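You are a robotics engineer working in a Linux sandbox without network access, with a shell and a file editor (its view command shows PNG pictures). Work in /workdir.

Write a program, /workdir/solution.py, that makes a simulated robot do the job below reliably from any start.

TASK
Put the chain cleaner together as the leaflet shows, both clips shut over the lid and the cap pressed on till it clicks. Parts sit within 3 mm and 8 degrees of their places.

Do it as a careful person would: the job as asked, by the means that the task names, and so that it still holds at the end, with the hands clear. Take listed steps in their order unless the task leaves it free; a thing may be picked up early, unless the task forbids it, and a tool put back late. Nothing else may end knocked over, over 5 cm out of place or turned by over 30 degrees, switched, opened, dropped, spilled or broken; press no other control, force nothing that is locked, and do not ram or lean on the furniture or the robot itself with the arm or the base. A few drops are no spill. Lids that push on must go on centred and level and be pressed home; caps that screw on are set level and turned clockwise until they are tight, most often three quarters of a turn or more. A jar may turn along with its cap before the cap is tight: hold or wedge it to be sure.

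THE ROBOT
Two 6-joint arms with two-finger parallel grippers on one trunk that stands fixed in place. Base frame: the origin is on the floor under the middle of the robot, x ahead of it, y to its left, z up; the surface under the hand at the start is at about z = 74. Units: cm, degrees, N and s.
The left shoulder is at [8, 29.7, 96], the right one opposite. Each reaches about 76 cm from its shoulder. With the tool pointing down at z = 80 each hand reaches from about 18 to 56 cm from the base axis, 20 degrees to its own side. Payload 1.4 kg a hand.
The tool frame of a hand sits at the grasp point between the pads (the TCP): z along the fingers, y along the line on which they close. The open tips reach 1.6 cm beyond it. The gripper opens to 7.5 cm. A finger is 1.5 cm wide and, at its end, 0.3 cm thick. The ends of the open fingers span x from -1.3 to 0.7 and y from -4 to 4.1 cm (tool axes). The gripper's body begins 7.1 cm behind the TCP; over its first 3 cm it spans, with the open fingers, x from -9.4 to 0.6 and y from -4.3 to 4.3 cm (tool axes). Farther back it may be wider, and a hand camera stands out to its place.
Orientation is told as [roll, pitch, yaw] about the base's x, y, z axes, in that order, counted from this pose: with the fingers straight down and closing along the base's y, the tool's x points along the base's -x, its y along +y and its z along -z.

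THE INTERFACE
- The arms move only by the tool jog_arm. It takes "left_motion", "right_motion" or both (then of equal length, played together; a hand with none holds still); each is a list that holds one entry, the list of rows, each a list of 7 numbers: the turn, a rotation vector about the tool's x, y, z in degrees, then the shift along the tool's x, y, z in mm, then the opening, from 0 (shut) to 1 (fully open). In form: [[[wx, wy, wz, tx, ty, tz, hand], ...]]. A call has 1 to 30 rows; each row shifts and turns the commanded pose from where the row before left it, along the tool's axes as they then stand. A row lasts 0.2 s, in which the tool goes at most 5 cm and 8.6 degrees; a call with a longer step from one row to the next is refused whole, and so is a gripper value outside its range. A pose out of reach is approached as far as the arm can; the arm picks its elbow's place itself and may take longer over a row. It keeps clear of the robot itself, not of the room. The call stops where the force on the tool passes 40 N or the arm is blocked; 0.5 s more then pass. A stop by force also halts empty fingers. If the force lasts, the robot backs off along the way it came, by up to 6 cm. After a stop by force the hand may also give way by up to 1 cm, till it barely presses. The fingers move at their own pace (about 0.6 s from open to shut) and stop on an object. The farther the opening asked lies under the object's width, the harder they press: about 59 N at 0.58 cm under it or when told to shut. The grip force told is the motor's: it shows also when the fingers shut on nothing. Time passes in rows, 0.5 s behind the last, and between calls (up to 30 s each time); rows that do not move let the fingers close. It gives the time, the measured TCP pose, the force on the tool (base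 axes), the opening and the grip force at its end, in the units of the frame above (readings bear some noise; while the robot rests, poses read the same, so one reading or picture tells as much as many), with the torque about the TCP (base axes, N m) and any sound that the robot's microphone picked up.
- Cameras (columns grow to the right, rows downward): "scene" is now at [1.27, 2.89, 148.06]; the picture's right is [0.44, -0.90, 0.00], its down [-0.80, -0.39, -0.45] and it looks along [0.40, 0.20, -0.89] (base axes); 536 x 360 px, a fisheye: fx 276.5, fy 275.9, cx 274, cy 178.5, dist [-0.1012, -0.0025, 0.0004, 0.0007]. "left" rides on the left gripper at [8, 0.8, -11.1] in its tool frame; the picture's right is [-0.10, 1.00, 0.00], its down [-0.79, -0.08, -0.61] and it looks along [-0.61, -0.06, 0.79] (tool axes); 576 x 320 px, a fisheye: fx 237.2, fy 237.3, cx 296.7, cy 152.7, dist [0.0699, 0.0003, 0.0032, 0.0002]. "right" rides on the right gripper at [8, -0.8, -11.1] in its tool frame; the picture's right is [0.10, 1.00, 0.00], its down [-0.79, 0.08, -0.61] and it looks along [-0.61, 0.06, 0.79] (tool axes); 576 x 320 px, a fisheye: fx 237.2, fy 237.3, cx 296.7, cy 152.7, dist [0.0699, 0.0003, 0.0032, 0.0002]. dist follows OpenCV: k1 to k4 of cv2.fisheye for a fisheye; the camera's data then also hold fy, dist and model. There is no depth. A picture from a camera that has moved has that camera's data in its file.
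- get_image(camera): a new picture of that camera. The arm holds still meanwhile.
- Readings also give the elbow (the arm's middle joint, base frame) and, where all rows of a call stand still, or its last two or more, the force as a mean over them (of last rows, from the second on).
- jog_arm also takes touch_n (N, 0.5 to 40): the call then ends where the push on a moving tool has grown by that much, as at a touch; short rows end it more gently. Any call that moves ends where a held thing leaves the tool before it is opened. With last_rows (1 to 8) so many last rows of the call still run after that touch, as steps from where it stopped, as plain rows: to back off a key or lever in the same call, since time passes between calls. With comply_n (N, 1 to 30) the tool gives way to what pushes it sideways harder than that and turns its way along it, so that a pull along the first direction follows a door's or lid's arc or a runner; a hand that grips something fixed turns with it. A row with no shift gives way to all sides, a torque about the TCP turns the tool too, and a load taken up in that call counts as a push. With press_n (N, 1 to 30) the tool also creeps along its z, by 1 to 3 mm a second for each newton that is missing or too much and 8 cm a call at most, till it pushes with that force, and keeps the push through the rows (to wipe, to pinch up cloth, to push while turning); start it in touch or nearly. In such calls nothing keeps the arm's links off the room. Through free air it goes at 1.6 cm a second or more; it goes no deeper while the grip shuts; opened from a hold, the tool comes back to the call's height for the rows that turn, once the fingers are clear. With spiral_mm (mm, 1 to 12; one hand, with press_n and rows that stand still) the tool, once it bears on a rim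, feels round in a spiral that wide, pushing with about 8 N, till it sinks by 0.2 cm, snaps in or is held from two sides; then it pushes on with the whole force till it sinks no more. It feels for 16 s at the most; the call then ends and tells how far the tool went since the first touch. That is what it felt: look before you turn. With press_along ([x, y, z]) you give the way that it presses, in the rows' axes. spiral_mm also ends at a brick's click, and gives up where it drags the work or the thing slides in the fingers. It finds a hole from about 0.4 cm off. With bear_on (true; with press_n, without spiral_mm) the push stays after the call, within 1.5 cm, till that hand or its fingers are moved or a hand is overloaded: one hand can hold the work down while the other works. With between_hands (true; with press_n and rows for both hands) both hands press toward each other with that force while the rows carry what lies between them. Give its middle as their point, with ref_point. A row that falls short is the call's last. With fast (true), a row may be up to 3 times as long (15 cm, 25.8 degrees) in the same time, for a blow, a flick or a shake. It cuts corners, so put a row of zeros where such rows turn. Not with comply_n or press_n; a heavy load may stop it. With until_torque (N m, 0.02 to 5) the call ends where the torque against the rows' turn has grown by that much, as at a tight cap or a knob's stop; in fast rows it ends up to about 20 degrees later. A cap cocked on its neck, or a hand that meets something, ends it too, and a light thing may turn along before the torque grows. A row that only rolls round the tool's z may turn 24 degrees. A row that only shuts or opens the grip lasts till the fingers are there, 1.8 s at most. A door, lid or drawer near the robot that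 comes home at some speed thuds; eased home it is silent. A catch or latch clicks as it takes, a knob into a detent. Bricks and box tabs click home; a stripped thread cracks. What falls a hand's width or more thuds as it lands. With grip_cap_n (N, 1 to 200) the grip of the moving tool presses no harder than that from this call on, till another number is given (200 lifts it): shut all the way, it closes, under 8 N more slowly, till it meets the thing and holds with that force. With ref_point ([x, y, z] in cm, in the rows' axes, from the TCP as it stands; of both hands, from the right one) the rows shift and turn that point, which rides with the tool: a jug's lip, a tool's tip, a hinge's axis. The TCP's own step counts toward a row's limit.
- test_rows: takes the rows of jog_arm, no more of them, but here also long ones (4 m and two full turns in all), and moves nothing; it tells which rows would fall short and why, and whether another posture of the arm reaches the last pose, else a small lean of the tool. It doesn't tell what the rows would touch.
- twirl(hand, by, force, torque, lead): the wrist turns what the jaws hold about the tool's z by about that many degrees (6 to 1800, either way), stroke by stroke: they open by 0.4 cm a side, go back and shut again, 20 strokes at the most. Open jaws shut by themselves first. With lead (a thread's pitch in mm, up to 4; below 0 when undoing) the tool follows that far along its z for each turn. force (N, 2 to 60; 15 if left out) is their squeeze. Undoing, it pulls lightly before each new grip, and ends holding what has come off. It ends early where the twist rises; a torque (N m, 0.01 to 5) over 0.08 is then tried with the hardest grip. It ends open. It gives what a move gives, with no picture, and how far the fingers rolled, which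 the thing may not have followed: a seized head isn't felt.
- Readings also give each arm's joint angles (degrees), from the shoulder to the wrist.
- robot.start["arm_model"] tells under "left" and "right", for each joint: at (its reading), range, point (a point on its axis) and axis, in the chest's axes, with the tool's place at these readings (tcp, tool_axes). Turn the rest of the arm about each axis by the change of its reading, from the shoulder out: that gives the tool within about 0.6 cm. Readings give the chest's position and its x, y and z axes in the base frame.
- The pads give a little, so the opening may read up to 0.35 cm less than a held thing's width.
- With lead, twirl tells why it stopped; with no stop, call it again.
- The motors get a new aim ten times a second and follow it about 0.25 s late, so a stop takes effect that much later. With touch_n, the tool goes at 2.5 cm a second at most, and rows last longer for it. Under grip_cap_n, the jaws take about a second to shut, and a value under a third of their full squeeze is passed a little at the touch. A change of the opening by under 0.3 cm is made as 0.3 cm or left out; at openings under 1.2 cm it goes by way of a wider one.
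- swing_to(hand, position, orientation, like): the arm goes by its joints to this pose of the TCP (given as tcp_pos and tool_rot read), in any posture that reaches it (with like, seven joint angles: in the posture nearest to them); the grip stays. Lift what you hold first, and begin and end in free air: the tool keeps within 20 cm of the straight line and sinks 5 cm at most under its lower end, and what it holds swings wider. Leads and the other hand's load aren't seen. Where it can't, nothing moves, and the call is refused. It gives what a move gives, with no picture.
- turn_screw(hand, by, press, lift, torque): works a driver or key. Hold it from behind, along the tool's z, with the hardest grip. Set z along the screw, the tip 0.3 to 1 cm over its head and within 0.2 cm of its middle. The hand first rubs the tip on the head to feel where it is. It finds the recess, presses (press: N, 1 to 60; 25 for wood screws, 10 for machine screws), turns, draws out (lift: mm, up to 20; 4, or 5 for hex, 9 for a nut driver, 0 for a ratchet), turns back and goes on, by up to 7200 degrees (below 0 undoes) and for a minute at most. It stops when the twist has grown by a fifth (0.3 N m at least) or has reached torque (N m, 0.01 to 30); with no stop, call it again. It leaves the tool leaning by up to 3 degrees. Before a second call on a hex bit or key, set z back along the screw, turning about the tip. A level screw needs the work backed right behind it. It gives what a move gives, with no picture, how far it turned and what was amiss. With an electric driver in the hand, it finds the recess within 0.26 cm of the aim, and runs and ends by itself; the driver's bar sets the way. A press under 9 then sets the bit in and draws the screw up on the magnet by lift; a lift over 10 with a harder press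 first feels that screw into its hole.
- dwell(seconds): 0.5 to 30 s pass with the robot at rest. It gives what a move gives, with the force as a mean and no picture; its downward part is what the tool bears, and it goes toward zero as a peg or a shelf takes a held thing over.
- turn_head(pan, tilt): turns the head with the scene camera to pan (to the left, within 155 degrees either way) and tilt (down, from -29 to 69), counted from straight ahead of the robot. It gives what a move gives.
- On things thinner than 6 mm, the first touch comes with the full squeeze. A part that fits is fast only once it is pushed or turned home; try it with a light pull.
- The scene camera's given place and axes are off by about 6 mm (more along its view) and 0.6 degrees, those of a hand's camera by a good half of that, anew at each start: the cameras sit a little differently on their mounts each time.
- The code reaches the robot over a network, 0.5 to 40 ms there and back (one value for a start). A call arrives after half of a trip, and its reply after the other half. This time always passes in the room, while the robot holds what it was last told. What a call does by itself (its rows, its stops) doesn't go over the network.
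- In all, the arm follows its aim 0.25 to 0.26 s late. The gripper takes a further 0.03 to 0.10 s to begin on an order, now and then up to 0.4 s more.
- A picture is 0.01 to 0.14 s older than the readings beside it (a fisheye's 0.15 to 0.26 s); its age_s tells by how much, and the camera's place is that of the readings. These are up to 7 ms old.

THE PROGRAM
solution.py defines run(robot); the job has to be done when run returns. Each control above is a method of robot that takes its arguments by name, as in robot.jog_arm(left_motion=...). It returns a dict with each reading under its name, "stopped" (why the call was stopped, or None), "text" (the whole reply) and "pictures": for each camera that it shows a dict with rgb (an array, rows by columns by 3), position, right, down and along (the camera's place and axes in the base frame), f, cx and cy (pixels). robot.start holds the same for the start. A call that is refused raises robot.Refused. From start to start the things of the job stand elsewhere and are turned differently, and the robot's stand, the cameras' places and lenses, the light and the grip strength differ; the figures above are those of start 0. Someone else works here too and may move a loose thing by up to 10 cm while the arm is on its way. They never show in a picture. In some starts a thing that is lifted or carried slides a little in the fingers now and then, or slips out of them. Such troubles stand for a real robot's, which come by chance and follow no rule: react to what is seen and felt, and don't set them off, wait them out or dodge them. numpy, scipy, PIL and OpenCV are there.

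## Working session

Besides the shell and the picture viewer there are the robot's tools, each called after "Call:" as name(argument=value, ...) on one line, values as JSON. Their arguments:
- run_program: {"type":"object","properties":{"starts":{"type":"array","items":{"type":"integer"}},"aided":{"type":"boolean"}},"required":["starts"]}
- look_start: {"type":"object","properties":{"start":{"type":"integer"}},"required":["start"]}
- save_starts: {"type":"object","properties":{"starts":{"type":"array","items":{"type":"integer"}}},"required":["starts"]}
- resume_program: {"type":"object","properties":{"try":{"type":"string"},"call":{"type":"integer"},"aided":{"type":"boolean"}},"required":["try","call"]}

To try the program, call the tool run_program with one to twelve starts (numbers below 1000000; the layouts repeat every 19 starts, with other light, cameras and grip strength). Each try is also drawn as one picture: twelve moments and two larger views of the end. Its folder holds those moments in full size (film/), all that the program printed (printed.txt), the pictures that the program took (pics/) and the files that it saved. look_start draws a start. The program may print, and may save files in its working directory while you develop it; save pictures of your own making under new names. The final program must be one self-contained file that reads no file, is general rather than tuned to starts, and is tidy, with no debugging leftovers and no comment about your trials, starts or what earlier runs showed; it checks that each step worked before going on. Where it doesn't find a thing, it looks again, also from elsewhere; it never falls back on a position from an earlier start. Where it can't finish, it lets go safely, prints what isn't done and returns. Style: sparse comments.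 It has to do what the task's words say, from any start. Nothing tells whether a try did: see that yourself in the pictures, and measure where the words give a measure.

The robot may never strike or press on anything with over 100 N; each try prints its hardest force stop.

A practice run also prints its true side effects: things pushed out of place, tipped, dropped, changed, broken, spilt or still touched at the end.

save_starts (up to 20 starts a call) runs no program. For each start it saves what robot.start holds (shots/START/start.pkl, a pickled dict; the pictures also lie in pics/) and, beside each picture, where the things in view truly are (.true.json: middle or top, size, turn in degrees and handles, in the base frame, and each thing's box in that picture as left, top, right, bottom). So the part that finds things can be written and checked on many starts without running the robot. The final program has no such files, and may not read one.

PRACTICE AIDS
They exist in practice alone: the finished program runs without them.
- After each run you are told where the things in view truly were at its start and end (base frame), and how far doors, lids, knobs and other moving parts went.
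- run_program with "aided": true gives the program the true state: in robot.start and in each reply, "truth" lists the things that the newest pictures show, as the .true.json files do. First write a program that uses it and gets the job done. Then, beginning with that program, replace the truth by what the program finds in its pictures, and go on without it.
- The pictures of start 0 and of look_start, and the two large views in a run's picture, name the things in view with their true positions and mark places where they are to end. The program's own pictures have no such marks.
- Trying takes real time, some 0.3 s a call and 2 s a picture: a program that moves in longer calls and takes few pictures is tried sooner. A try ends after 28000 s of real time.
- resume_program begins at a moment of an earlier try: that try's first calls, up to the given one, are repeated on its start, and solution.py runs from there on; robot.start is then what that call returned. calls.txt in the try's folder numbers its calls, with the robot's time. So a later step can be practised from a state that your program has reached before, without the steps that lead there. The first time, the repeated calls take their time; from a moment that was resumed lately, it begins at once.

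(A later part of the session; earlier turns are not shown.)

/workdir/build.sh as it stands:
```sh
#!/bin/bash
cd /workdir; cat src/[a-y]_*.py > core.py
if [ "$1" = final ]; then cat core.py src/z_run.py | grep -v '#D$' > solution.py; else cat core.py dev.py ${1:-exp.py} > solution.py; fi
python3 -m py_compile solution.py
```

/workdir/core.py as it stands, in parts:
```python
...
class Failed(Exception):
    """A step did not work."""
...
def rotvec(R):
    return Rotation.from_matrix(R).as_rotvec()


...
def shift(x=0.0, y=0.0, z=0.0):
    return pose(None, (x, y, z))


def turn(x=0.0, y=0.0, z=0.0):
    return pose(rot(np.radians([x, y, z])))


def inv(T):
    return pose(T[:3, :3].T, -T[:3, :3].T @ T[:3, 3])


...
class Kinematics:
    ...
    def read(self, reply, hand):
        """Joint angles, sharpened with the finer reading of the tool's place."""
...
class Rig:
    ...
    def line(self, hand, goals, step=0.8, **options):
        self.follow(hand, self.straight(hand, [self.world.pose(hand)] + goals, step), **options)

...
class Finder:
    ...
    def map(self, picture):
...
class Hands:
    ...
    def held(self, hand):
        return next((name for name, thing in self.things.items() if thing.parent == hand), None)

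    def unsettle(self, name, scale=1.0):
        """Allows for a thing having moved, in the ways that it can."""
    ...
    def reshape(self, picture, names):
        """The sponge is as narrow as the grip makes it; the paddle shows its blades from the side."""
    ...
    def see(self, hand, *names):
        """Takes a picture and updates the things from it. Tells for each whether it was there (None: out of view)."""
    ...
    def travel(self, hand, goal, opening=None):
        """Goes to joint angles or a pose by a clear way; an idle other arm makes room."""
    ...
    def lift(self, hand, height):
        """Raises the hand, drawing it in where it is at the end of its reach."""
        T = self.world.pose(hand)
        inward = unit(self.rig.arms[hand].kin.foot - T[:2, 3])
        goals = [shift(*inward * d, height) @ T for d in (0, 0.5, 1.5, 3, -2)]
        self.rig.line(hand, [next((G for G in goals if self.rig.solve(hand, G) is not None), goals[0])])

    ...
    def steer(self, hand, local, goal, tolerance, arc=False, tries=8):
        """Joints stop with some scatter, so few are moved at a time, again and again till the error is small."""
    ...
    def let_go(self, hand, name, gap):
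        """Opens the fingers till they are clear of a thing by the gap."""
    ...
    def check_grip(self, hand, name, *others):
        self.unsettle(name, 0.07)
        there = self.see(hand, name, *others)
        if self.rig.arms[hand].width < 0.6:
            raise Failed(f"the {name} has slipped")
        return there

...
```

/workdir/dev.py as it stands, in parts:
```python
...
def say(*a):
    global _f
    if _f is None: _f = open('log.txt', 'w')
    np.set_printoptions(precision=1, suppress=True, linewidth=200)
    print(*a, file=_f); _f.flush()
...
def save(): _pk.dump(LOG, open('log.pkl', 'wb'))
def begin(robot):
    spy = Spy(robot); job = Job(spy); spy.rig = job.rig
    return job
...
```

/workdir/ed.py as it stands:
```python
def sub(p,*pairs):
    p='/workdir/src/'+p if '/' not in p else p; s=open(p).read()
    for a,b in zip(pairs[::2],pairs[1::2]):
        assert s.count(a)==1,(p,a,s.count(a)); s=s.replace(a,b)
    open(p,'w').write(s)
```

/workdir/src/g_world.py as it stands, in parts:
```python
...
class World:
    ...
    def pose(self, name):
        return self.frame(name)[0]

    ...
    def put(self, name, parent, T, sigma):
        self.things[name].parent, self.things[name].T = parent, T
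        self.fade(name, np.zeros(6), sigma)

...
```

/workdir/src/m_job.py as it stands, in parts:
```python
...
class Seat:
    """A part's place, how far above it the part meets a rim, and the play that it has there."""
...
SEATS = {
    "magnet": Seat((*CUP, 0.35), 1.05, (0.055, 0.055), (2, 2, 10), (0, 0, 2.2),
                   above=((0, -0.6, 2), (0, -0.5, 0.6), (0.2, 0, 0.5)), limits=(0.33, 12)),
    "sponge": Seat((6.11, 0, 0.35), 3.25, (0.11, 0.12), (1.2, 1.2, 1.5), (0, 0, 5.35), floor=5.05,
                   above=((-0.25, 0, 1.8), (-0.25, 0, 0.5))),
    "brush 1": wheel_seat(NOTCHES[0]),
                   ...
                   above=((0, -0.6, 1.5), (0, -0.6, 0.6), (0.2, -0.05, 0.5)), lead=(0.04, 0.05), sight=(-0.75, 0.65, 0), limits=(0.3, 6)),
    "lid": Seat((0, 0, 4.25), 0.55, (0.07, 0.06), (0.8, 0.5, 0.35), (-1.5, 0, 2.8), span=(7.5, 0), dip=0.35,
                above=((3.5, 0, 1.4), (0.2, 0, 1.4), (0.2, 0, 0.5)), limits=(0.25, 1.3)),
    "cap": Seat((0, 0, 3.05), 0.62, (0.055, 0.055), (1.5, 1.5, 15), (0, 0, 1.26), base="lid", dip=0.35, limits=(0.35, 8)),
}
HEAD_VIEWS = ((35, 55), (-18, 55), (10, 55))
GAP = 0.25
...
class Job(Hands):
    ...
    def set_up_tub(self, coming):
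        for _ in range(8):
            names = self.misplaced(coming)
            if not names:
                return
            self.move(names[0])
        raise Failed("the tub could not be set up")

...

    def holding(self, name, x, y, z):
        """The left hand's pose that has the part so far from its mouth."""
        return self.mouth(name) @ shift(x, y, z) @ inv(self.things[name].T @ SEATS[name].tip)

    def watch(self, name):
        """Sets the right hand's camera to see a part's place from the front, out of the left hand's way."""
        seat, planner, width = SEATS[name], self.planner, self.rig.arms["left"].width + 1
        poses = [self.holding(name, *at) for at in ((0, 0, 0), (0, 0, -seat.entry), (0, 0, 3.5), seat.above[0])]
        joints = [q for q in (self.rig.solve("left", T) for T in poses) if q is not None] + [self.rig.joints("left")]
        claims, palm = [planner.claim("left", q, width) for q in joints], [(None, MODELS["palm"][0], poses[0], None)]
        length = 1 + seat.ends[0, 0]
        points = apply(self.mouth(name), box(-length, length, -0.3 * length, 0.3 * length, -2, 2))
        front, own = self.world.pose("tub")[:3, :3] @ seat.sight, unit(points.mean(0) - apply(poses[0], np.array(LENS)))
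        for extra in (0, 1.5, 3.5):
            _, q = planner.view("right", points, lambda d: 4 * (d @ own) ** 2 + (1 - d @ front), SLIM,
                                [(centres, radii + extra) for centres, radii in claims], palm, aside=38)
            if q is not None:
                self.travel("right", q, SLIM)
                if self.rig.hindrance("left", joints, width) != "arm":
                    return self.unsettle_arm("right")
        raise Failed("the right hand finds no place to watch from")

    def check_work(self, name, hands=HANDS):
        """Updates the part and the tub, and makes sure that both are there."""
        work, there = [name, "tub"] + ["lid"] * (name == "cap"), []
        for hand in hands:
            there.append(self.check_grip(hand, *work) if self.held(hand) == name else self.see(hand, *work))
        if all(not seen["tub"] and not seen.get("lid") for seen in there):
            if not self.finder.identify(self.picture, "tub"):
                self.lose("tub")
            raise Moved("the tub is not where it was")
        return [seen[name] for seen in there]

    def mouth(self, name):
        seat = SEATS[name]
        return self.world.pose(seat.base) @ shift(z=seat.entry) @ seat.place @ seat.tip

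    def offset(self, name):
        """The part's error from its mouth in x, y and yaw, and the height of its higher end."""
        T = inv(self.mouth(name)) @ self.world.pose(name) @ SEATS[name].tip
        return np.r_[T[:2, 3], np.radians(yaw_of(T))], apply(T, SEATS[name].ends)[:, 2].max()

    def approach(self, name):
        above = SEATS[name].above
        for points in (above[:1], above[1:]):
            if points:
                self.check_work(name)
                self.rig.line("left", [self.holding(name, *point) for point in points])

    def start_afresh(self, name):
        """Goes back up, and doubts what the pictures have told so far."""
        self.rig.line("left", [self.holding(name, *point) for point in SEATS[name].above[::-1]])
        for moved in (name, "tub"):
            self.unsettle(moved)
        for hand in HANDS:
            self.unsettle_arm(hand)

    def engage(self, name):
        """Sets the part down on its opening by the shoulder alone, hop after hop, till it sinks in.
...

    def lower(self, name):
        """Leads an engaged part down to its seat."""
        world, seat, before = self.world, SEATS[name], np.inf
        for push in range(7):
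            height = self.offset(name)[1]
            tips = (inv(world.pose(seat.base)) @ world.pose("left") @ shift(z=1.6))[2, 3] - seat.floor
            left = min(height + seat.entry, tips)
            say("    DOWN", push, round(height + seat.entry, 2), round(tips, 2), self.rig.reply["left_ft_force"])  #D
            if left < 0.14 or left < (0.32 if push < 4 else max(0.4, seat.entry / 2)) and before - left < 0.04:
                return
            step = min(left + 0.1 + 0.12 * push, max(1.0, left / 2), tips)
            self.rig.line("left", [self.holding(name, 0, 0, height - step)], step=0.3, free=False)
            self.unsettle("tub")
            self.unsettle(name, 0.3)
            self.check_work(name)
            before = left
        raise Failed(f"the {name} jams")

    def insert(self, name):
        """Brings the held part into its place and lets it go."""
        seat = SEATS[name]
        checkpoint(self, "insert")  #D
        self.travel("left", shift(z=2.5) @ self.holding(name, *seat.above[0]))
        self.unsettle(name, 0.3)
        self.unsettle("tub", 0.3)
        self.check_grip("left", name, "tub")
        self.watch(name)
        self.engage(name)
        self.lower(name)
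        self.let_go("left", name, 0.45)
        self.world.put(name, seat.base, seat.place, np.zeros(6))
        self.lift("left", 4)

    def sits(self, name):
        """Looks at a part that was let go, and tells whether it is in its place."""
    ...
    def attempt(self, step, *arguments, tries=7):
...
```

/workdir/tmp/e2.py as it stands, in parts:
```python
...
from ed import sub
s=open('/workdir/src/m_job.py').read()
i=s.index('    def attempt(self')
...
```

```bash
cd /workdir && export OMP_NUM_THREADS=1 OPENBLAS_NUM_THREADS=1 && cat > t36.py <<'E'
from off import *
import re,glob
for run,n in [('031',k) for k in (0,2,3,6,12,13,15,16)]+[('028',k) for k in (5,8,9,10,11)]:
    txt=open(f'runs/{run}_start{n}/log.txt').read()
    parts=txt.split("STEP fit ('lid',)")[1:]
    for p in parts:
        p=p.split('STEP')[0]
        rows=re.findall(r'\] r lid (\S+) tub (\S+) rel.err \[(.*?)\] (\S+) true \[(.*?)\] y(\S+) t(\d+)',p)
        rows=np.array([[float(r[0]),*map(float,r[2].split()),float(r[3]),*map(float,r[4].split()),float(r[5]),float(r[6])] for r in rows]).reshape(-1,10)
        rows=rows[(rows[:,7]<13)&(rows[:,7]>4)]
        h=[float(x) for x in re.findall(r'HOP lid .*\] (\S+)',p)]
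        if len(rows): print(run,n,len(h),'n',len(rows),'share,relerr,yaw',rows[:,:5].mean(0),'tilt',rows[:,9].mean().round(1),'h',h[:12])
E
python3 t36.py; grep -v "stops so far" runs/031_start15/log.txt | awk '/STEP fit \(.lid/{f=1} f' | grep -A14 'IN?' | head -40 | cut -c1-150
```

```text
031 0 10 n 7 share,relerr,yaw [ 0.757  0.243  0.614 -0.243 -0.243] tilt 0.4 h [0.5, 0.3, 0.6, 0.5, 0.0, 0.1, 0.4, -0.2, 1.2, -2.1]
031 2 2 n 2 share,relerr,yaw [ 0.87  0.35 -0.45  0.3  -0.1 ] tilt 0.5 h [-1.3, -2.1]
031 3 3 n 3 share,relerr,yaw [ 0.753  0.233  0.067  0.233 -0.1  ] tilt 0.3 h [0.6, 0.8, -2.5]
031 6 1 n 2 share,relerr,yaw [ 0.58  0.65 -0.9   0.15 -0.2 ] tilt 1.0 h [-1.9]
031 12 1 n 2 share,relerr,yaw [ 0.89  0.6  -0.2   0.   -0.05] tilt 1.0 h [-2.0]
031 13 9 n 6 share,relerr,yaw [ 0.817 -0.017 -0.6    0.517 -0.317] tilt 0.3 h [-1.3, -1.1, -2.2, -2.4, -0.7, -0.7, -2.4, -1.0, -1.8]
031 15 3 n 2 share,relerr,yaw [ 0.84 -0.7  -0.2   0.6  -0.05] tilt 0.0 h [-2.2, -1.8, -3.1]
031 16 24 n 15 share,relerr,yaw [ 0.769 -0.98  -0.02  -0.2    0.473] tilt 1.0 h [0.8, 0.5, 0.6, 0.6, 0.5, 0.4, 0.6, 0.4, 0.4, 0.9, 0.5, -0.2]
031 16 24 n 15 share,relerr,yaw [ 0.647 -2.92   0.173 -0.74   0.993] tilt 1.0 h [-0.7, -0.9, 0.1, -0.1, -0.1, 0.0, -0.7, -0.7, 0.6, 0.2, 0.6, 0.4]
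031 16 24 n 15 share,relerr,yaw [ 0.771 -2.113  0.253 -0.533  0.827] tilt 1.1 h [0.4, 0.9, 0.5, 0.5, 0.5, 0.4, 0.4, 0.7, 0.5, 0.1, 0.4, 0.3]
031 16 24 n 15 share,relerr,yaw [ 0.916  0.04   0.44  -1.     0.473] tilt 1.3 h [-0.8, -0.7, -0.3, -0.6, -0.4, -0.9, -0.7, -0.2, -1.1, -2.1, -0.7, -1.0]
031 16 24 n 15 share,relerr,yaw [ 0.643 -2.86  -0.12  -0.44   0.887] tilt 1.1 h [-0.4, -0.9, -0.5, -0.4, 0.1, 0.4, 0.7, 1.1, 0.3, -0.4, -0.2, -0.2]
031 16 24 n 14 share,relerr,yaw [ 0.629 -2.729 -0.086 -0.4    0.85 ] tilt 1.2 h [0.4, 0.0, 0.3, 0.4, 0.7, 0.6, 0.9, 0.9, -0.1, 0.1, 0.4, 0.0]
031 16 24 n 16 share,relerr,yaw [ 0.898  1.881  0.087  0.144 -0.013] tilt 2.2 h [-0.5, -0.8, -0.3, -0.7, -0.2, -0.5, -1.7, -1.6, -0.6, -0.7, -0.8, -0.9]
028 5 12 n 7 share,relerr,yaw [ 0.711 -2.229 -0.257  0.557 -2.257] tilt 0.9 h [0.9, 0.6, 0.0, 0.4, 0.5, 0.5, 0.6, 1.0, 1.0, 1.0, 1.2, 1.3]
028 5 12 n 7 share,relerr,yaw [ 0.53  -0.229 -0.329  0.386  1.214] tilt 1.0 h [0.5, 1.0, 1.0, 1.2, 1.0, 0.7, 0.9, 0.8, 0.8, 0.8, 0.9, 0.9]
028 5 6 n 4 share,relerr,yaw [ 0.905 -0.1   -0.425  0.25  -0.   ] tilt 0.5 h [0.6, 0.8, 0.1, 0.5, 0.4, -2.2]
028 8 7 n 5 share,relerr,yaw [ 0.722 -0.5   -0.7    0.24   1.34 ] tilt 0.4 h [1.1, 1.2, 1.1, 1.1, 0.9, 1.0, -1.8]
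028 9 6 n 4 share,relerr,yaw [ 0.898 -0.275 -0.175  0.025 -0.3  ] tilt 0.5 h [-1.2, -2.0, 0.4, 0.4, 0.5, -1.9]
028 10 12 n 7 share,relerr,yaw [ 0.754  0.786 -0.771  0.957 -0.843] tilt 2.0 h [1.9, 2.3, 2.1, 1.8, 2.2, 2.2, 1.9, 1.6, 1.6, 0.7, 2.3, 2.0]
028 10 4 n 2 share,relerr,yaw [ 0.605 -1.5   -0.15  -0.3   -0.85 ] tilt 2.0 h [1.3, 1.0, 0.7, -2.5]
028 11 8 n 4 share,relerr,yaw [ 0.883 -0.8   -1.4    1.4    0.375] tilt 2.2 h [-0.2, -0.6, -1.9, 0.2, -0.8, -0.5, -1.8, -2.6]
    IN? -1.6
    HOP lid 1 3 [0.1 0.  0. ] [-0.7  0.1  0. ] -1.8
      [480] l lid 0.69 tub 0.05 rel.err [2.  1.5 4.8] 0.1 true [ 0.3 -1.2  3. ] y0 t0
      MOVED tub 0.38
      [481] r lid 0.83 tub 0.58 rel.err [-0.7 -1.2  4.1] -1.5 true [ 0.3 -1.2  3. ] y0 t0
    HOP lid 2 7 [-0.1 -0.1 -0.1] [-1.   1.3 -0.2] -3.1
      [491] l lid 0.73 tub 0.18 rel.err [-1.2  1.  -0.6] -0.2 true [ 0.3 -0.2  2. ] y0 t1
      [492] r lid 0.86 tub 0.93 rel.err [-0.8  1.3 -0.6] 0.3 true [ 0.3 -0.2  2. ] y0 t1
    IN? -3.1
    DOWN 0 0.24 6.06 [-1.7, 0.9, 0.5]
      [494] l lid 0.74 tub 0.21 rel.err [ 0.4  0.9 -0.4] -0.3 true [-1.1  0.3  2. ] y0 t0
      [495] r lid 0.83 tub 0.90 rel.err [ 0.4  1.5 -0.6] 0.3 true [-1.1  0.3  2. ] y0 t0
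    DOWN 1 0.15 6.05 [2.1, -0.4, -0.5]
      [497] l lid 0.70 tub 0.15 rel.err [0.4 1.3 0. ] 0.2 true [-1.1  0.3  1. ] y0 t0
      [498] r lid 0.85 tub 0.92 rel.err [0.5 1.2 0.1] 0.2 true [-1.1  0.3  1. ] y0 t0
    DOWN 2 0.13 6.01 [0.0, -0.9, 0.2]
      [501] l lid 0.73 tub 0.32 rel.err [ 1.2 -0.9  0. ] -0.2 true [-1.1  0.3  1. ] y0 t0
      [502] r lid 0.85 tub 0.88 rel.err [ 0.9 -0.7  0.4] -0.3 true [-1.1  0.3  1. ] y0 t0
    SEATED lid [-0.1 -0.   1.3] 0.8
STEP shut_clip (1,) 0
  <checkpoint 502 >
      [508] l lid 0.82 tub 0.95 rel.err [ 0.8 -0.7  0.3] -0.4 true [-1.1  0.3  1. ] y0 t0
      [510] l lid 0.78 tub 0.96 rel.err [ 0.7 -0.7  0.3] -0.4 true [-1.1  0.3  1. ] y0 t0
```

```bash
cd /workdir && export OMP_NUM_THREADS=1 OPENBLAS_NUM_THREADS=1 && cp -r src src_031 && python3 - <<'E'
from ed import sub
sub('src/m_job.py',
'''    "lid": Seat((0, 0, 4.25), 0.55, (0.07, 0.06), (0.8, 0.5, 0.35), (-1.5, 0, 2.8), span=(7.5, 0), dip=0.35,
                above=((3.5, 0, 1.4), (0.2, 0, 1.4), (0.2, 0, 0.5)), limits=(0.25, 1.3)),''',
'''    "lid": Seat((0, 0, 4.25), 0.55, (0.2, 0.1), (1.2, 0.7, 0.7), (-1.5, 0, 2.8), span=(7.5, 0),
                above=((3.5, 0, 1.5), (-0.6, 0.18, 1.5, 7, 8), (-0.6, 0.18, 0.4, 7, 8)), limits=(0.25, 1.3)),''',
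'''HEAD_VIEWS =''','''HEEL = shift(-7.5, 2.2)  # the corner of the lid that goes on first
HEAD_VIEWS =''',
'''    def holding(self, name, x, y, z):
        """The left hand's pose that has the part so far from its mouth."""
        return self.mouth(name) @ shift(x, y, z) @ inv(self.things[name].T @ SEATS[name].tip)
''','''    def holding(self, name, x, y, z, pitch=0, roll=0):
        """The left hand's pose that has the part so far from its mouth. The lid may lean on its heel."""
        lean = HEEL @ turn(y=-pitch) @ turn(x=-roll) @ inv(HEEL)
        return self.mouth(name) @ shift(x, y, z) @ lean @ inv(self.things[name].T @ SEATS[name].tip)
''',
'''((0, 0, 0), (0, 0, -seat.entry), (0, 0, 3.5), seat.above[0])]''','''((0, 0, 0), (0, 0, -seat.entry), (0, 0, 3.5), *seat.above)]''',
'''    def lower(self, name):''','''    def hook_lid(self):
        """Hooks the leaning lid over a corner of the tub and draws the tub along, which lines it up,
        first sideways and then lengthways, while the lid swings level."""
        seat, lid = SEATS["lid"], self.things["lid"]

        def lead(*points):
            self.rig.line("left", [self.holding("lid", *point) for point in points], step=0.25, free=False)

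        def hover(*point):
            lead(point)
            self.check_work("lid", ["right"])
            self.steer("left", lid.T @ HEEL, self.holding("lid", *point) @ lid.T @ HEEL, seat.tolerance * (1, 1, 0.7, 1, 1, 1), tries=5)
            self.tell("HOVER")  #D

        for _ in range(5):
            self.approach("lid")
            hover(-0.6, 0.18, 0.2, 7, 8)
            hover(-0.6, 0.18, -0.33, 7, 8)
            lead((-0.6, -0.15, -0.33, 7, 8), (-0.6, -0.3, -0.35, 7, 0))
            self.unsettle("tub", 0.7)
            self.check_work("lid", ["right"])
            self.tell("SIDE")  #D
            lead((0.25, 0, -0.37, 7, 0), (0.4, 0, -0.45, 2, 0), (0.5, 0, -0.55, -0.5, 0))
            self.unsettle("tub")
            self.unsettle("lid", 0.5)
            self.check_work("lid")
            self.tell("LEVEL")  #D
            if self.offset("lid")[1] < -0.17:
                return
            self.rig.line("left", [self.holding("lid", 0, 0, 1.5)])
            self.start_afresh("lid")
        raise Failed("the lid does not go on")

    def tell(self, label):  #D
        T = inv(self.mouth("lid")) @ self.world.pose("lid")  #D
        say("    " + label, self.steered, "heel", 10 * ((T @ HEEL)[:3, 3] - HEEL[:3, 3]), "rot", np.degrees(rotvec(T[:3, :3])), "high", round(10 * self.offset("lid")[1], 1), self.rig.reply["left_ft_force"])  #D

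    def lower(self, name):''',
'''        self.engage(name)
        self.lower(name)''','''        if name == "lid":
            self.hook_lid()
        else:
            self.engage(name)
        self.lower(name)''',
'''        self.rig.line("left", [self.holding(name, *point) for point in SEATS[name].above[::-1]])
''','''        way = [(0, 0, 1.5), SEATS[name].above[0]] if name == "lid" else SEATS[name].above[::-1]
        self.rig.line("left", [self.holding(name, *point) for point in way])
''',
'''            self.rig.line("left", [self.holding("lid", 0, 0, 1.5)])
            self.start_afresh("lid")''','''            self.start_afresh("lid")''',
'''            there.append(self.check_grip(hand, *work) if self.held(hand) == name else self.see(hand, *work))
        if all(not seen["tub"] and not seen.get("lid") for seen in there):''',
'''            covered = name == "lid" and np.linalg.norm(self.offset(name)[0][:2]) < 2
            there.append(self.check_grip(hand, *work[:1 if covered else None]) if self.held(hand) == name else self.see(hand, *work))
        if all(not seen.get("tub") and not seen.get("lid") for seen in there):''')
E
cat ed.py; cat > exp_lid.py <<'E'
def run(robot):
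    job=begin(robot); t0=_time.process_time(); w0=_time.time()
    try:
        job.attempt(job.prepare, tries=3)
        job.attempt(job.fit, "sponge"); job.done.append("sponge")
        job.set_up_tub("lid"); job.attempt(job.fetch, "lid")
        seat=SEATS["lid"]
        job.travel("left", shift(z=2.5) @ job.holding("lid", *seat.above[0]))
        job.unsettle("lid", 0.3); job.unsettle("tub", 0.3); job.check_grip("left", "lid", "tub"); job.watch("lid")
        for k in range(4):
            say("STEP round",k)
            job.hook_lid(); job.lower("lid")
            if k<3:
                job.rig.line("left",[shift(z=1.8)@job.world.pose("left")]); job.unsettle("tub"); job.check_work("lid"); job.start_afresh("lid")
        job.let_go("left", "lid", 0.45); job.world.put("lid", seat.base, seat.place, np.zeros(6)); job.lift("left", 4)
        say(job.sits("lid"))
    except Exception: say(_tb.format_exc())
    say('cpu',round(_time.process_time()-t0),'wall',round(_time.time()-w0),'calls',job.rig.robot.n)
    save()
E
./build.sh exp_lid.py; sed -n 1,140p src/g_world.py
```

```text
def sub(p,*pairs):
    p='/workdir/src/'+p if '/' not in p else p; s=open(p).read()
    for a,b in zip(pairs[::2],pairs[1::2]):
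        assert s.count(a)==1,(p,a,s.count(a)); s=s.replace(a,b)
    open(p,'w').write(s)


# ---------------------------------------------------------------- what is where

KINDS = {"tub": "tub", "magnet": "magnet", "sponge": "sponge", "brush 1": "brush", "paddle": "paddle",
         "brush 2": "brush", "handle": "handle", "lid": "lid", "cap": "cap"}
REST = {"brush": 1.65, "paddle": 1.65}
PERIOD = {"tub": 360, "handle": 360, "magnet": 0, "cap": 0}
PLAY = np.array([0.12, 0.1, 0.1, 0.2, 0.15, 0.15])


def spread(x, y, z, roll, pitch, yaw):
    return np.r_[x, y, z, np.radians([roll, pitch, yaw])]


def clip_pose(side, angle):
    return shift(HINGE[0], side * HINGE[1], HINGE[2]) @ turn(z=90 - 90 * side) @ turn(x=-angle)


class Thing:
    def __init__(self, name, kind):
        self.name, self.kind, self.parent, self.T, self.last = name, kind, None, None, None
        self.pads = self.width = None
        self.rest = REST.get(kind, 0.0)
        self.shape(MODELS[kind])

    def shape(self, solids):
        self.solids = [(solid, np.eye(4)) for solid in solids]

    def on_table(self, x, y, yaw):
        return shift(x, y, TABLE + self.rest) @ turn(z=yaw)

    def cloud(self):
        return np.concatenate([apply(local, solid.cloud) for solid, local in self.solids])


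class World:
    """Kalman filter over the errors of arms and cameras and the poses of the things."""

    def __init__(self, arms):
        self.arms, self.things = arms, {name: Thing(name, kind) for name, kind in KINDS.items()}
        self.mounts, self.wood, self.latest, self.clips = {}, {}, {}, {}
        lens = np.array([0.004, 0.002, 0.6, 0.6])
        blocks = {("mount", "scene"): spread(0.6, 0.6, 0.9, 0.6, 0.6, 0.6), ("lens", "scene"): lens}
        for hand in HANDS:
            blocks["arm", hand] = np.r_[[2.0] * 6, 0.1, 0.15, 0.5, 0.08, 0.03, 0.03, 0.06, 0.06, 0.05]
            blocks["play", hand], blocks["lens", hand] = PLAY, lens
            blocks["base", hand] = spread(0.3, 0.3, 0.3, 0.4, 0.6, 0.2)
            blocks["mount", hand] = spread(0.35, 0.35, 0.5, 0.4, 0.4, 0.4)
        blocks.update({name: np.zeros(6) for name in self.things})
        ends = np.cumsum([len(b) for b in blocks.values()])
        self.slot = {key: slice(end - len(b), end) for (key, b), end in zip(blocks.items(), ends)}
        self.P = np.diag(np.concatenate(list(blocks.values())) ** 2)
        self.x = np.zeros(len(self.P))
        for hand in HANDS:
            self.x[self.slot["arm", hand]][9:] = (-0.35, -0.05, -0.03, -0.15, -0.17, -0.1)
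        self.set_clips({1: 80, -1: 80})

    def set_clips(self, angles):
        self.clips.update(angles)
        self.things["tub"].solids[1:] = [(MODELS["clip"][0], clip_pose(s, a)) for s, a in self.clips.items()]

    def factors(self, hand, q, lag):
        return np.c_[np.eye(6), np.diag(self.arms[hand].kin.gravity(q))[:, 1:4], np.diag(lag.clip(-2.5, 2.5))]

    def joint_error(self, hand, q, lag, x=None):
        x = self.x if x is None else x
        return self.factors(hand, q, lag) @ x[self.slot["arm", hand]] + x[self.slot["play", hand]]

    def base(self, hand, x=None):
        foot = shift(*self.arms[hand].kin.foot, 92)
        return foot @ twist((self.x if x is None else x)[self.slot["base", hand]]) @ inv(foot), foot

    def frame(self, name, x=None):
        """Pose of a hand or a thing, and how the state moves it."""
        x = self.x if x is None else x
        if name is None:
            return np.eye(4), np.zeros((6, len(x)))
        if name in self.things:
            thing = self.things[name]
            T, J = self.frame(thing.parent, x)
            T = T @ thing.T @ twist(x[self.slot[name]])
            J[:, self.slot[name]] = adjoint(T)
            return T, J
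        arm = self.arms[name]
        A = self.factors(name, arm.q, arm.aim - arm.q)
        q = arm.q + A @ x[self.slot["arm", name]] + x[self.slot["play", name]]
        base, foot = self.base(name, x)
        J = np.zeros((6, len(x)))
        J[:, self.slot["play", name]] = arm.kin.jacobian(q, np.zeros(3))
        J[:, self.slot["arm", name]] = J[:, self.slot["play", name]] @ A
        J[:, self.slot["base", name]] = adjoint(foot)
        return base @ arm.kin.forward(q), J

    def pose(self, name):
        return self.frame(name)[0]

    def known(self, name):
        return name not in self.things or self.things[name].T is not None and self.known(self.things[name].parent)

    def root(self, name):
        """The hand or the loose thing that a thing rides with."""
        while name in self.things and self.things[name].parent is not None:
            name = self.things[name].parent
        return name

    def assembly(self, name):
        """The solids of a thing and of all that is fitted to it, with their poses in its frame."""
        fitted = [(child, thing) for child, thing in self.things.items() if thing.parent == name]
        return self.things[name].solids + [(solid, thing.T @ T) for child, thing in fitted for solid, T in self.assembly(child)]

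    def camera(self, picture, x=None):
        x = self.x if x is None else x
        name = picture.camera
        T, J = self.frame(None if name == "scene" else name, x)
        T = T @ (picture.given if name == "scene" else self.mounts[name]) @ twist(x[self.slot["mount", name]])
        J[:, self.slot["mount", name]] = adjoint(T)
        picture.lens = x[self.slot["lens", name]]
        return T, J

    def picture(self, camera, data):
        picture = Picture(data, self.wood.get(camera))
        picture.camera, self.latest[camera] = camera, picture
        self.wood.setdefault(camera, picture.wood)
        if camera in HANDS and camera not in self.mounts:
            self.mounts[camera] = inv(self.arms[camera].kin.forward(self.arms[camera].q)) @ picture.given
        return picture

    def fade(self, key, keep, sigma):
        s = self.slot[key]
        self.x[s] *= keep
        self.P[s] *= keep[:, None]
        self.P[:, s] *= keep
        self.P[s, s] += np.diag(sigma ** 2)

    def arm_moved(self, hand, travel, steered):
        keep = np.exp(-0.07 * np.minimum(steered, 1) - travel / 15)
        self.fade(("play", hand), keep, PLAY * np.sqrt(1 - keep ** 2))

    def loosen(self, name, sigma, axes=np.eye(4)):
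```

```bash
cd /workdir && grep -n "hook_lid\|HEEL" src/m_job.py | head -20 && ./build.sh exp_lid.py && tail -22 solution.py
```

```text
43:HEEL = shift(-7.5, 2.2)  # the corner of the lid that goes on first
160:        lean = HEEL @ turn(y=-pitch) @ turn(x=-roll) @ inv(HEEL)
262:    def hook_lid(self):
273:            self.steer("left", lid.T @ HEEL, self.holding("lid", *point) @ lid.T @ HEEL, seat.tolerance * (1, 1, 0.7, 1, 1, 1), tries=5)
296:        say("    " + label, self.steered, "heel", 10 * ((T @ HEEL)[:3, 3] - HEEL[:3, 3]), "rot", np.degrees(rotvec(T[:3, :3])), "high", round(10 * self.offset("lid")[1], 1), self.rig.reply["left_ft_force"])  #D
326:            self.hook_lid()
    for h, v in c['arms'].items():
        a = job.rig.arms[h]; vars(a.kin).update(v.pop('kin')); vars(a).update(v)
    return job
def run(robot):
    job=begin(robot); t0=_time.process_time(); w0=_time.time()
    try:
        job.attempt(job.prepare, tries=3)
        job.attempt(job.fit, "sponge"); job.done.append("sponge")
        job.set_up_tub("lid"); job.attempt(job.fetch, "lid")
        seat=SEATS["lid"]
        job.travel("left", shift(z=2.5) @ job.holding("lid", *seat.above[0]))
        job.unsettle("lid", 0.3); job.unsettle("tub", 0.3); job.check_grip("left", "lid", "tub"); job.watch("lid")
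        for k in range(4):
            say("STEP round",k)
            job.hook_lid(); job.lower("lid")
            if k<3:
                job.rig.line("left",[shift(z=1.8)@job.world.pose("left")]); job.unsettle("tub"); job.check_work("lid"); job.start_afresh("lid")
        job.let_go("left", "lid", 0.45); job.world.put("lid", seat.base, seat.place, np.zeros(6)); job.lift("left", 4)
        say(job.sits("lid"))
    except Exception: say(_tb.format_exc())
    say('cpu',round(_time.process_time()-t0),'wall',round(_time.time()-w0),'calls',job.rig.robot.n)
    save()
```

Call:
run_program(starts=[16,5,10], aided=true)

```text
start 16: the program ran to its end; ended at 263 s after 152 calls; force stops 0; side effects: none; picture: runs/032_start16/film.png
truly, at the start (base frame, cm): blue cleaner tub middle [42.1, 6.2, 76.4], turned -102.0 degrees; round magnet middle [32.7, 23.8, 75.1], turned -80.0 degrees; yellow sponge middle [57.6, -8.2, 76.7], turned 118.0 degrees; brush wheel middle [45.6, 24.0, 75.6], turned -51.0 degrees; paddle wheel middle [57.8, 25.4, 75.6], turned -37.0 degrees; brush wheel middle [55.8, 4.0, 75.6], turned -48.0 degrees; clear cleaner lid middle [71.1, 8.8, 75.8], turned 129.0 degrees; black handle middle [36.9, 32.6, 75.1], turned 1.0 degrees; orange filler cap middle [50.4, 17.1, 74.6], turned 80.0 degrees; front orange clip middle [39.1, 5.9, 77.6], turned to 80.0 degrees (shut 0.0, open 80.0); back orange clip middle [46.9, 4.3, 77.6], turned to 80.0 degrees (shut 0.0, open 80.0); scrap tray middle [25.7, 41.0, 75.1], turned -45.0 degrees; twenty-one tooth sprocket middle [55.5, -21.7, 77.7], turned -62.0 degrees; new seal middle [17.1, 44.7, 74.5], turned -45.0 degrees; sixteen tooth sprocket middle [63.3, -13.6, 77.7],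 turned -74.0 degrees; worn seal middle [22.8, 50.3, 74.5], turned -45.0 degrees
truly, at the end (base frame, cm): blue cleaner tub middle [36.1, 10.4, 76.4], turned -32.0 degrees; round magnet middle [32.7, 23.8, 75.1], turned -80.0 degrees; yellow sponge middle [42.0, 8.1, 77.1], turned 148.0 degrees; brush wheel middle [45.6, 24.0, 75.6], turned -51.0 degrees; paddle wheel middle [57.8, 25.4, 75.6], turned -37.0 degrees; brush wheel middle [55.8, 4.0, 75.6], turned -48.0 degrees; clear cleaner lid middle [71.1, 8.8, 75.8], turned 129.0 degrees; black handle middle [36.9, 32.6, 75.1], turned 1.0 degrees; orange filler cap middle [50.4, 17.1, 74.6], turned 80.0 degrees; front orange clip middle [35.4, 7.5, 77.6], turned to 80.2 degrees (shut 0.0, open 80.0); back orange clip middle [39.5, 14.3, 77.6], turned to 80.3 degrees (shut 0.0, open 80.0); twenty-one tooth sprocket middle [55.5, -21.7, 77.7], turned -62.0 degrees; sixteen tooth sprocket middle [63.3, -13.6, 77.7], turned -74.0 degrees; thirteen tooth sprocket middle [70.5, -7.6, 77.7], turned -67.0 degrees; leaflet middle [67.6, 38.7, 87.3], turned -37.0 degrees; sprocket board middle [69.8, -22.1, 76.0], turned -45.0 degrees
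truly, parts that move: front orange clip turns from 0 (shut) to 80 (open) degrees: 80 at the start, 80 to 80.2 on the way, 80.2 at the end; back orange clip turns from 0 (shut) to 80 (open) degrees: 80 at the start, 80 to 80.3 on the way, 80.3 at the end

start 5: the program ran to its end; ended at 531 s after 350 calls; force stops 0; side effects: cc lid is still touched; picture: runs/032_start5/film.png
truly, at the start (base frame, cm): blue cleaner tub middle [53.1, 7.5, 76.4], turned 166.0 degrees; round magnet middle [58.9, -11.3, 75.1], turned -148.0 degrees; yellow sponge middle [55.9, -2.5, 76.7], turned 148.0 degrees; brush wheel middle [45.5, -2.9, 75.6], turned -119.0 degrees; paddle wheel middle [39.8, 3.9, 75.6], turned -178.0 degrees; brush wheel middle [39.0, 20.8, 75.6], turned 177.0 degrees; clear cleaner lid middle [31.1, -9.4, 75.8], turned 53.0 degrees; black handle middle [48.8, 22.4, 75.1], turned -30.0 degrees; orange filler cap middle [40.9, 12.6, 74.6], turned -45.0 degrees; seventeen tooth sprocket middle [23.3, -46.2, 77.7], turned -68.0 degrees; fourteen tooth sprocket middle [33.5, -44.6, 77.7], turned -74.0 degrees; nineteen tooth sprocket middle [23.5, -36.0, 77.7], turned -104.0 degrees; blue spacer middle [28.7, -55.7, 77.1], turned -90.0 degrees; blue spacer middle [22.3, -55.7, 77.1], turned -90.0 degrees; fifteen tooth sprocket middle [34.1, -34.4, 77.7], turned -83.0 degrees; blue spacer middle [35.1, -55.7, 77.1], turned -90.0 degrees
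truly, at the end (base frame, cm): blue cleaner tub middle [36.4, 22.2, 76.4], turned -6.0 degrees; round magnet middle [58.9, -11.3, 75.1], turned -148.0 degrees; yellow sponge middle [42.5, 22.5, 77.1], turned 173.0 degrees; brush wheel middle [45.5, -2.9, 75.6], turned -119.0 degrees; paddle wheel middle [39.8, 3.9, 75.6], turned -178.0 degrees; brush wheel middle [31.7, 50.7, 75.6], turned -90.0 degrees; clear cleaner lid middle [40.0, 22.5, 82.3], turned 173.0 degrees; black handle middle [48.8, 22.4, 75.1], turned -30.0 degrees; orange filler cap middle [40.9, 12.6, 74.6], turned -45.0 degrees; front orange clip middle [36.9, 19.2, 77.6], turned to 80.6 degrees (shut 0.0, open 80.0); back orange clip middle [37.8, 27.1, 77.6], turned to 80.8 degrees (shut 0.0, open 80.0); scrap tray middle [47.2, 40.8, 75.1], turned -90.0 degrees; new seal middle [43.7, 49.5, 74.5], turned -90.0 degrees; worn seal middle [51.7, 49.5, 74.5], turned -90.0 degrees; sixteen tooth sprocket middle [35.1, -24.4, 77.7], turned -119.0 degrees; thirteen tooth sprocket middle [44.5, -25.2, 77.7], turned -112.0 degrees
truly, parts that move: back orange clip turns from 0 (shut) to 80 (open) degrees: 80 at the start, 80 to 80.8 on the way, 80.8 at the end; front orange clip turns from 0 (shut) to 80 (open) degrees: 80 at the start, 80 to 80.6 on the way, 80.6 at the end

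start 10: the program ran to its end; ended at 485 s after 285 calls; force stops 0; side effects: none; picture: runs/032_start10/film.png
truly, at the start (base frame, cm): blue cleaner tub middle [52.5, 26.0, 76.4], turned 153.0 degrees; round magnet middle [49.9, 13.2, 75.1], turned 53.0 degrees; yellow sponge middle [41.6, -4.2, 76.7], turned 53.0 degrees; brush wheel middle [44.6, 10.3, 75.6], turned 7.0 degrees; paddle wheel middle [27.8, 7.8, 75.6], turned -83.0 degrees; brush wheel middle [60.3, 4.8, 75.6], turned -97.0 degrees; clear cleaner lid middle [70.2, 8.2, 75.8], turned -41.0 degrees; black handle middle [37.9, 30.3, 75.1], turned 153.0 degrees; orange filler cap middle [46.9, -13.3, 74.6], turned -49.0 degrees; back orange clip middle [49.4, 21.8, 77.6], turned to 80.0 degrees (shut 0.0, open 80.0); scrap tray middle [25.7, 41.0, 75.1], turned -45.0 degrees; front orange clip middle [53.0, 28.9, 77.6], turned to 80.0 degrees (shut 0.0, open 80.0); new seal middle [17.1, 44.7, 74.5], turned -45.0 degrees; worn seal middle [22.8, 50.4, 74.5], turned -45.0 degrees; twenty-one tooth sprocket middle [55.5, -21.7, 77.7], turned -62.0 degrees; leaflet middle [64.8, 40.6, 87.3], turned -43.0 degrees
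truly, at the end (base frame, cm): blue cleaner tub middle [33.9, 20.3, 76.4], turned -9.0 degrees; round magnet middle [49.9, 13.2, 75.1], turned 53.0 degrees; yellow sponge middle [40.2, 20.6, 77.1], turned -9.0 degrees; brush wheel middle [44.6, 10.3, 75.6], turned 7.0 degrees; paddle wheel middle [27.8, 7.8, 75.6], turned -83.0 degrees; brush wheel middle [60.3, 4.8, 75.6], turned -97.0 degrees; clear cleaner lid middle [34.1, 21.4, 80.1], turned -9.0 degrees; black handle middle [36.9, 4.0, 75.1], turned -29.0 degrees; orange filler cap middle [46.9, -13.3, 74.6], turned -49.0 degrees; front orange clip middle [34.3, 17.4, 77.6], turned to 81.1 degrees (shut 0.0, open 80.0); back orange clip middle [35.5, 25.3, 77.6], turned to 81.0 degrees (shut 0.0, open 80.0); scrap tray middle [25.7, 41.0, 75.1], turned -45.0 degrees; new seal middle [17.1, 44.7, 74.5], turned -45.0 degrees; worn seal middle [22.8, 50.4, 74.5], turned -45.0 degrees; leaflet middle [64.8, 40.6, 87.3], turned -43.0 degrees; sixteen tooth sprocket middle [63.3, -13.6, 77.7], turned -74.0 degrees
truly, parts that move: back orange clip turns from 0 (shut) to 80 (open) degrees: 80 at the start, 80 to 81 on the way, 81 at the end; front orange clip turns from 0 (shut) to 80 (open) degrees: 80 at the start, 80 to 81.1 on the way, 81.1 at the end
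```

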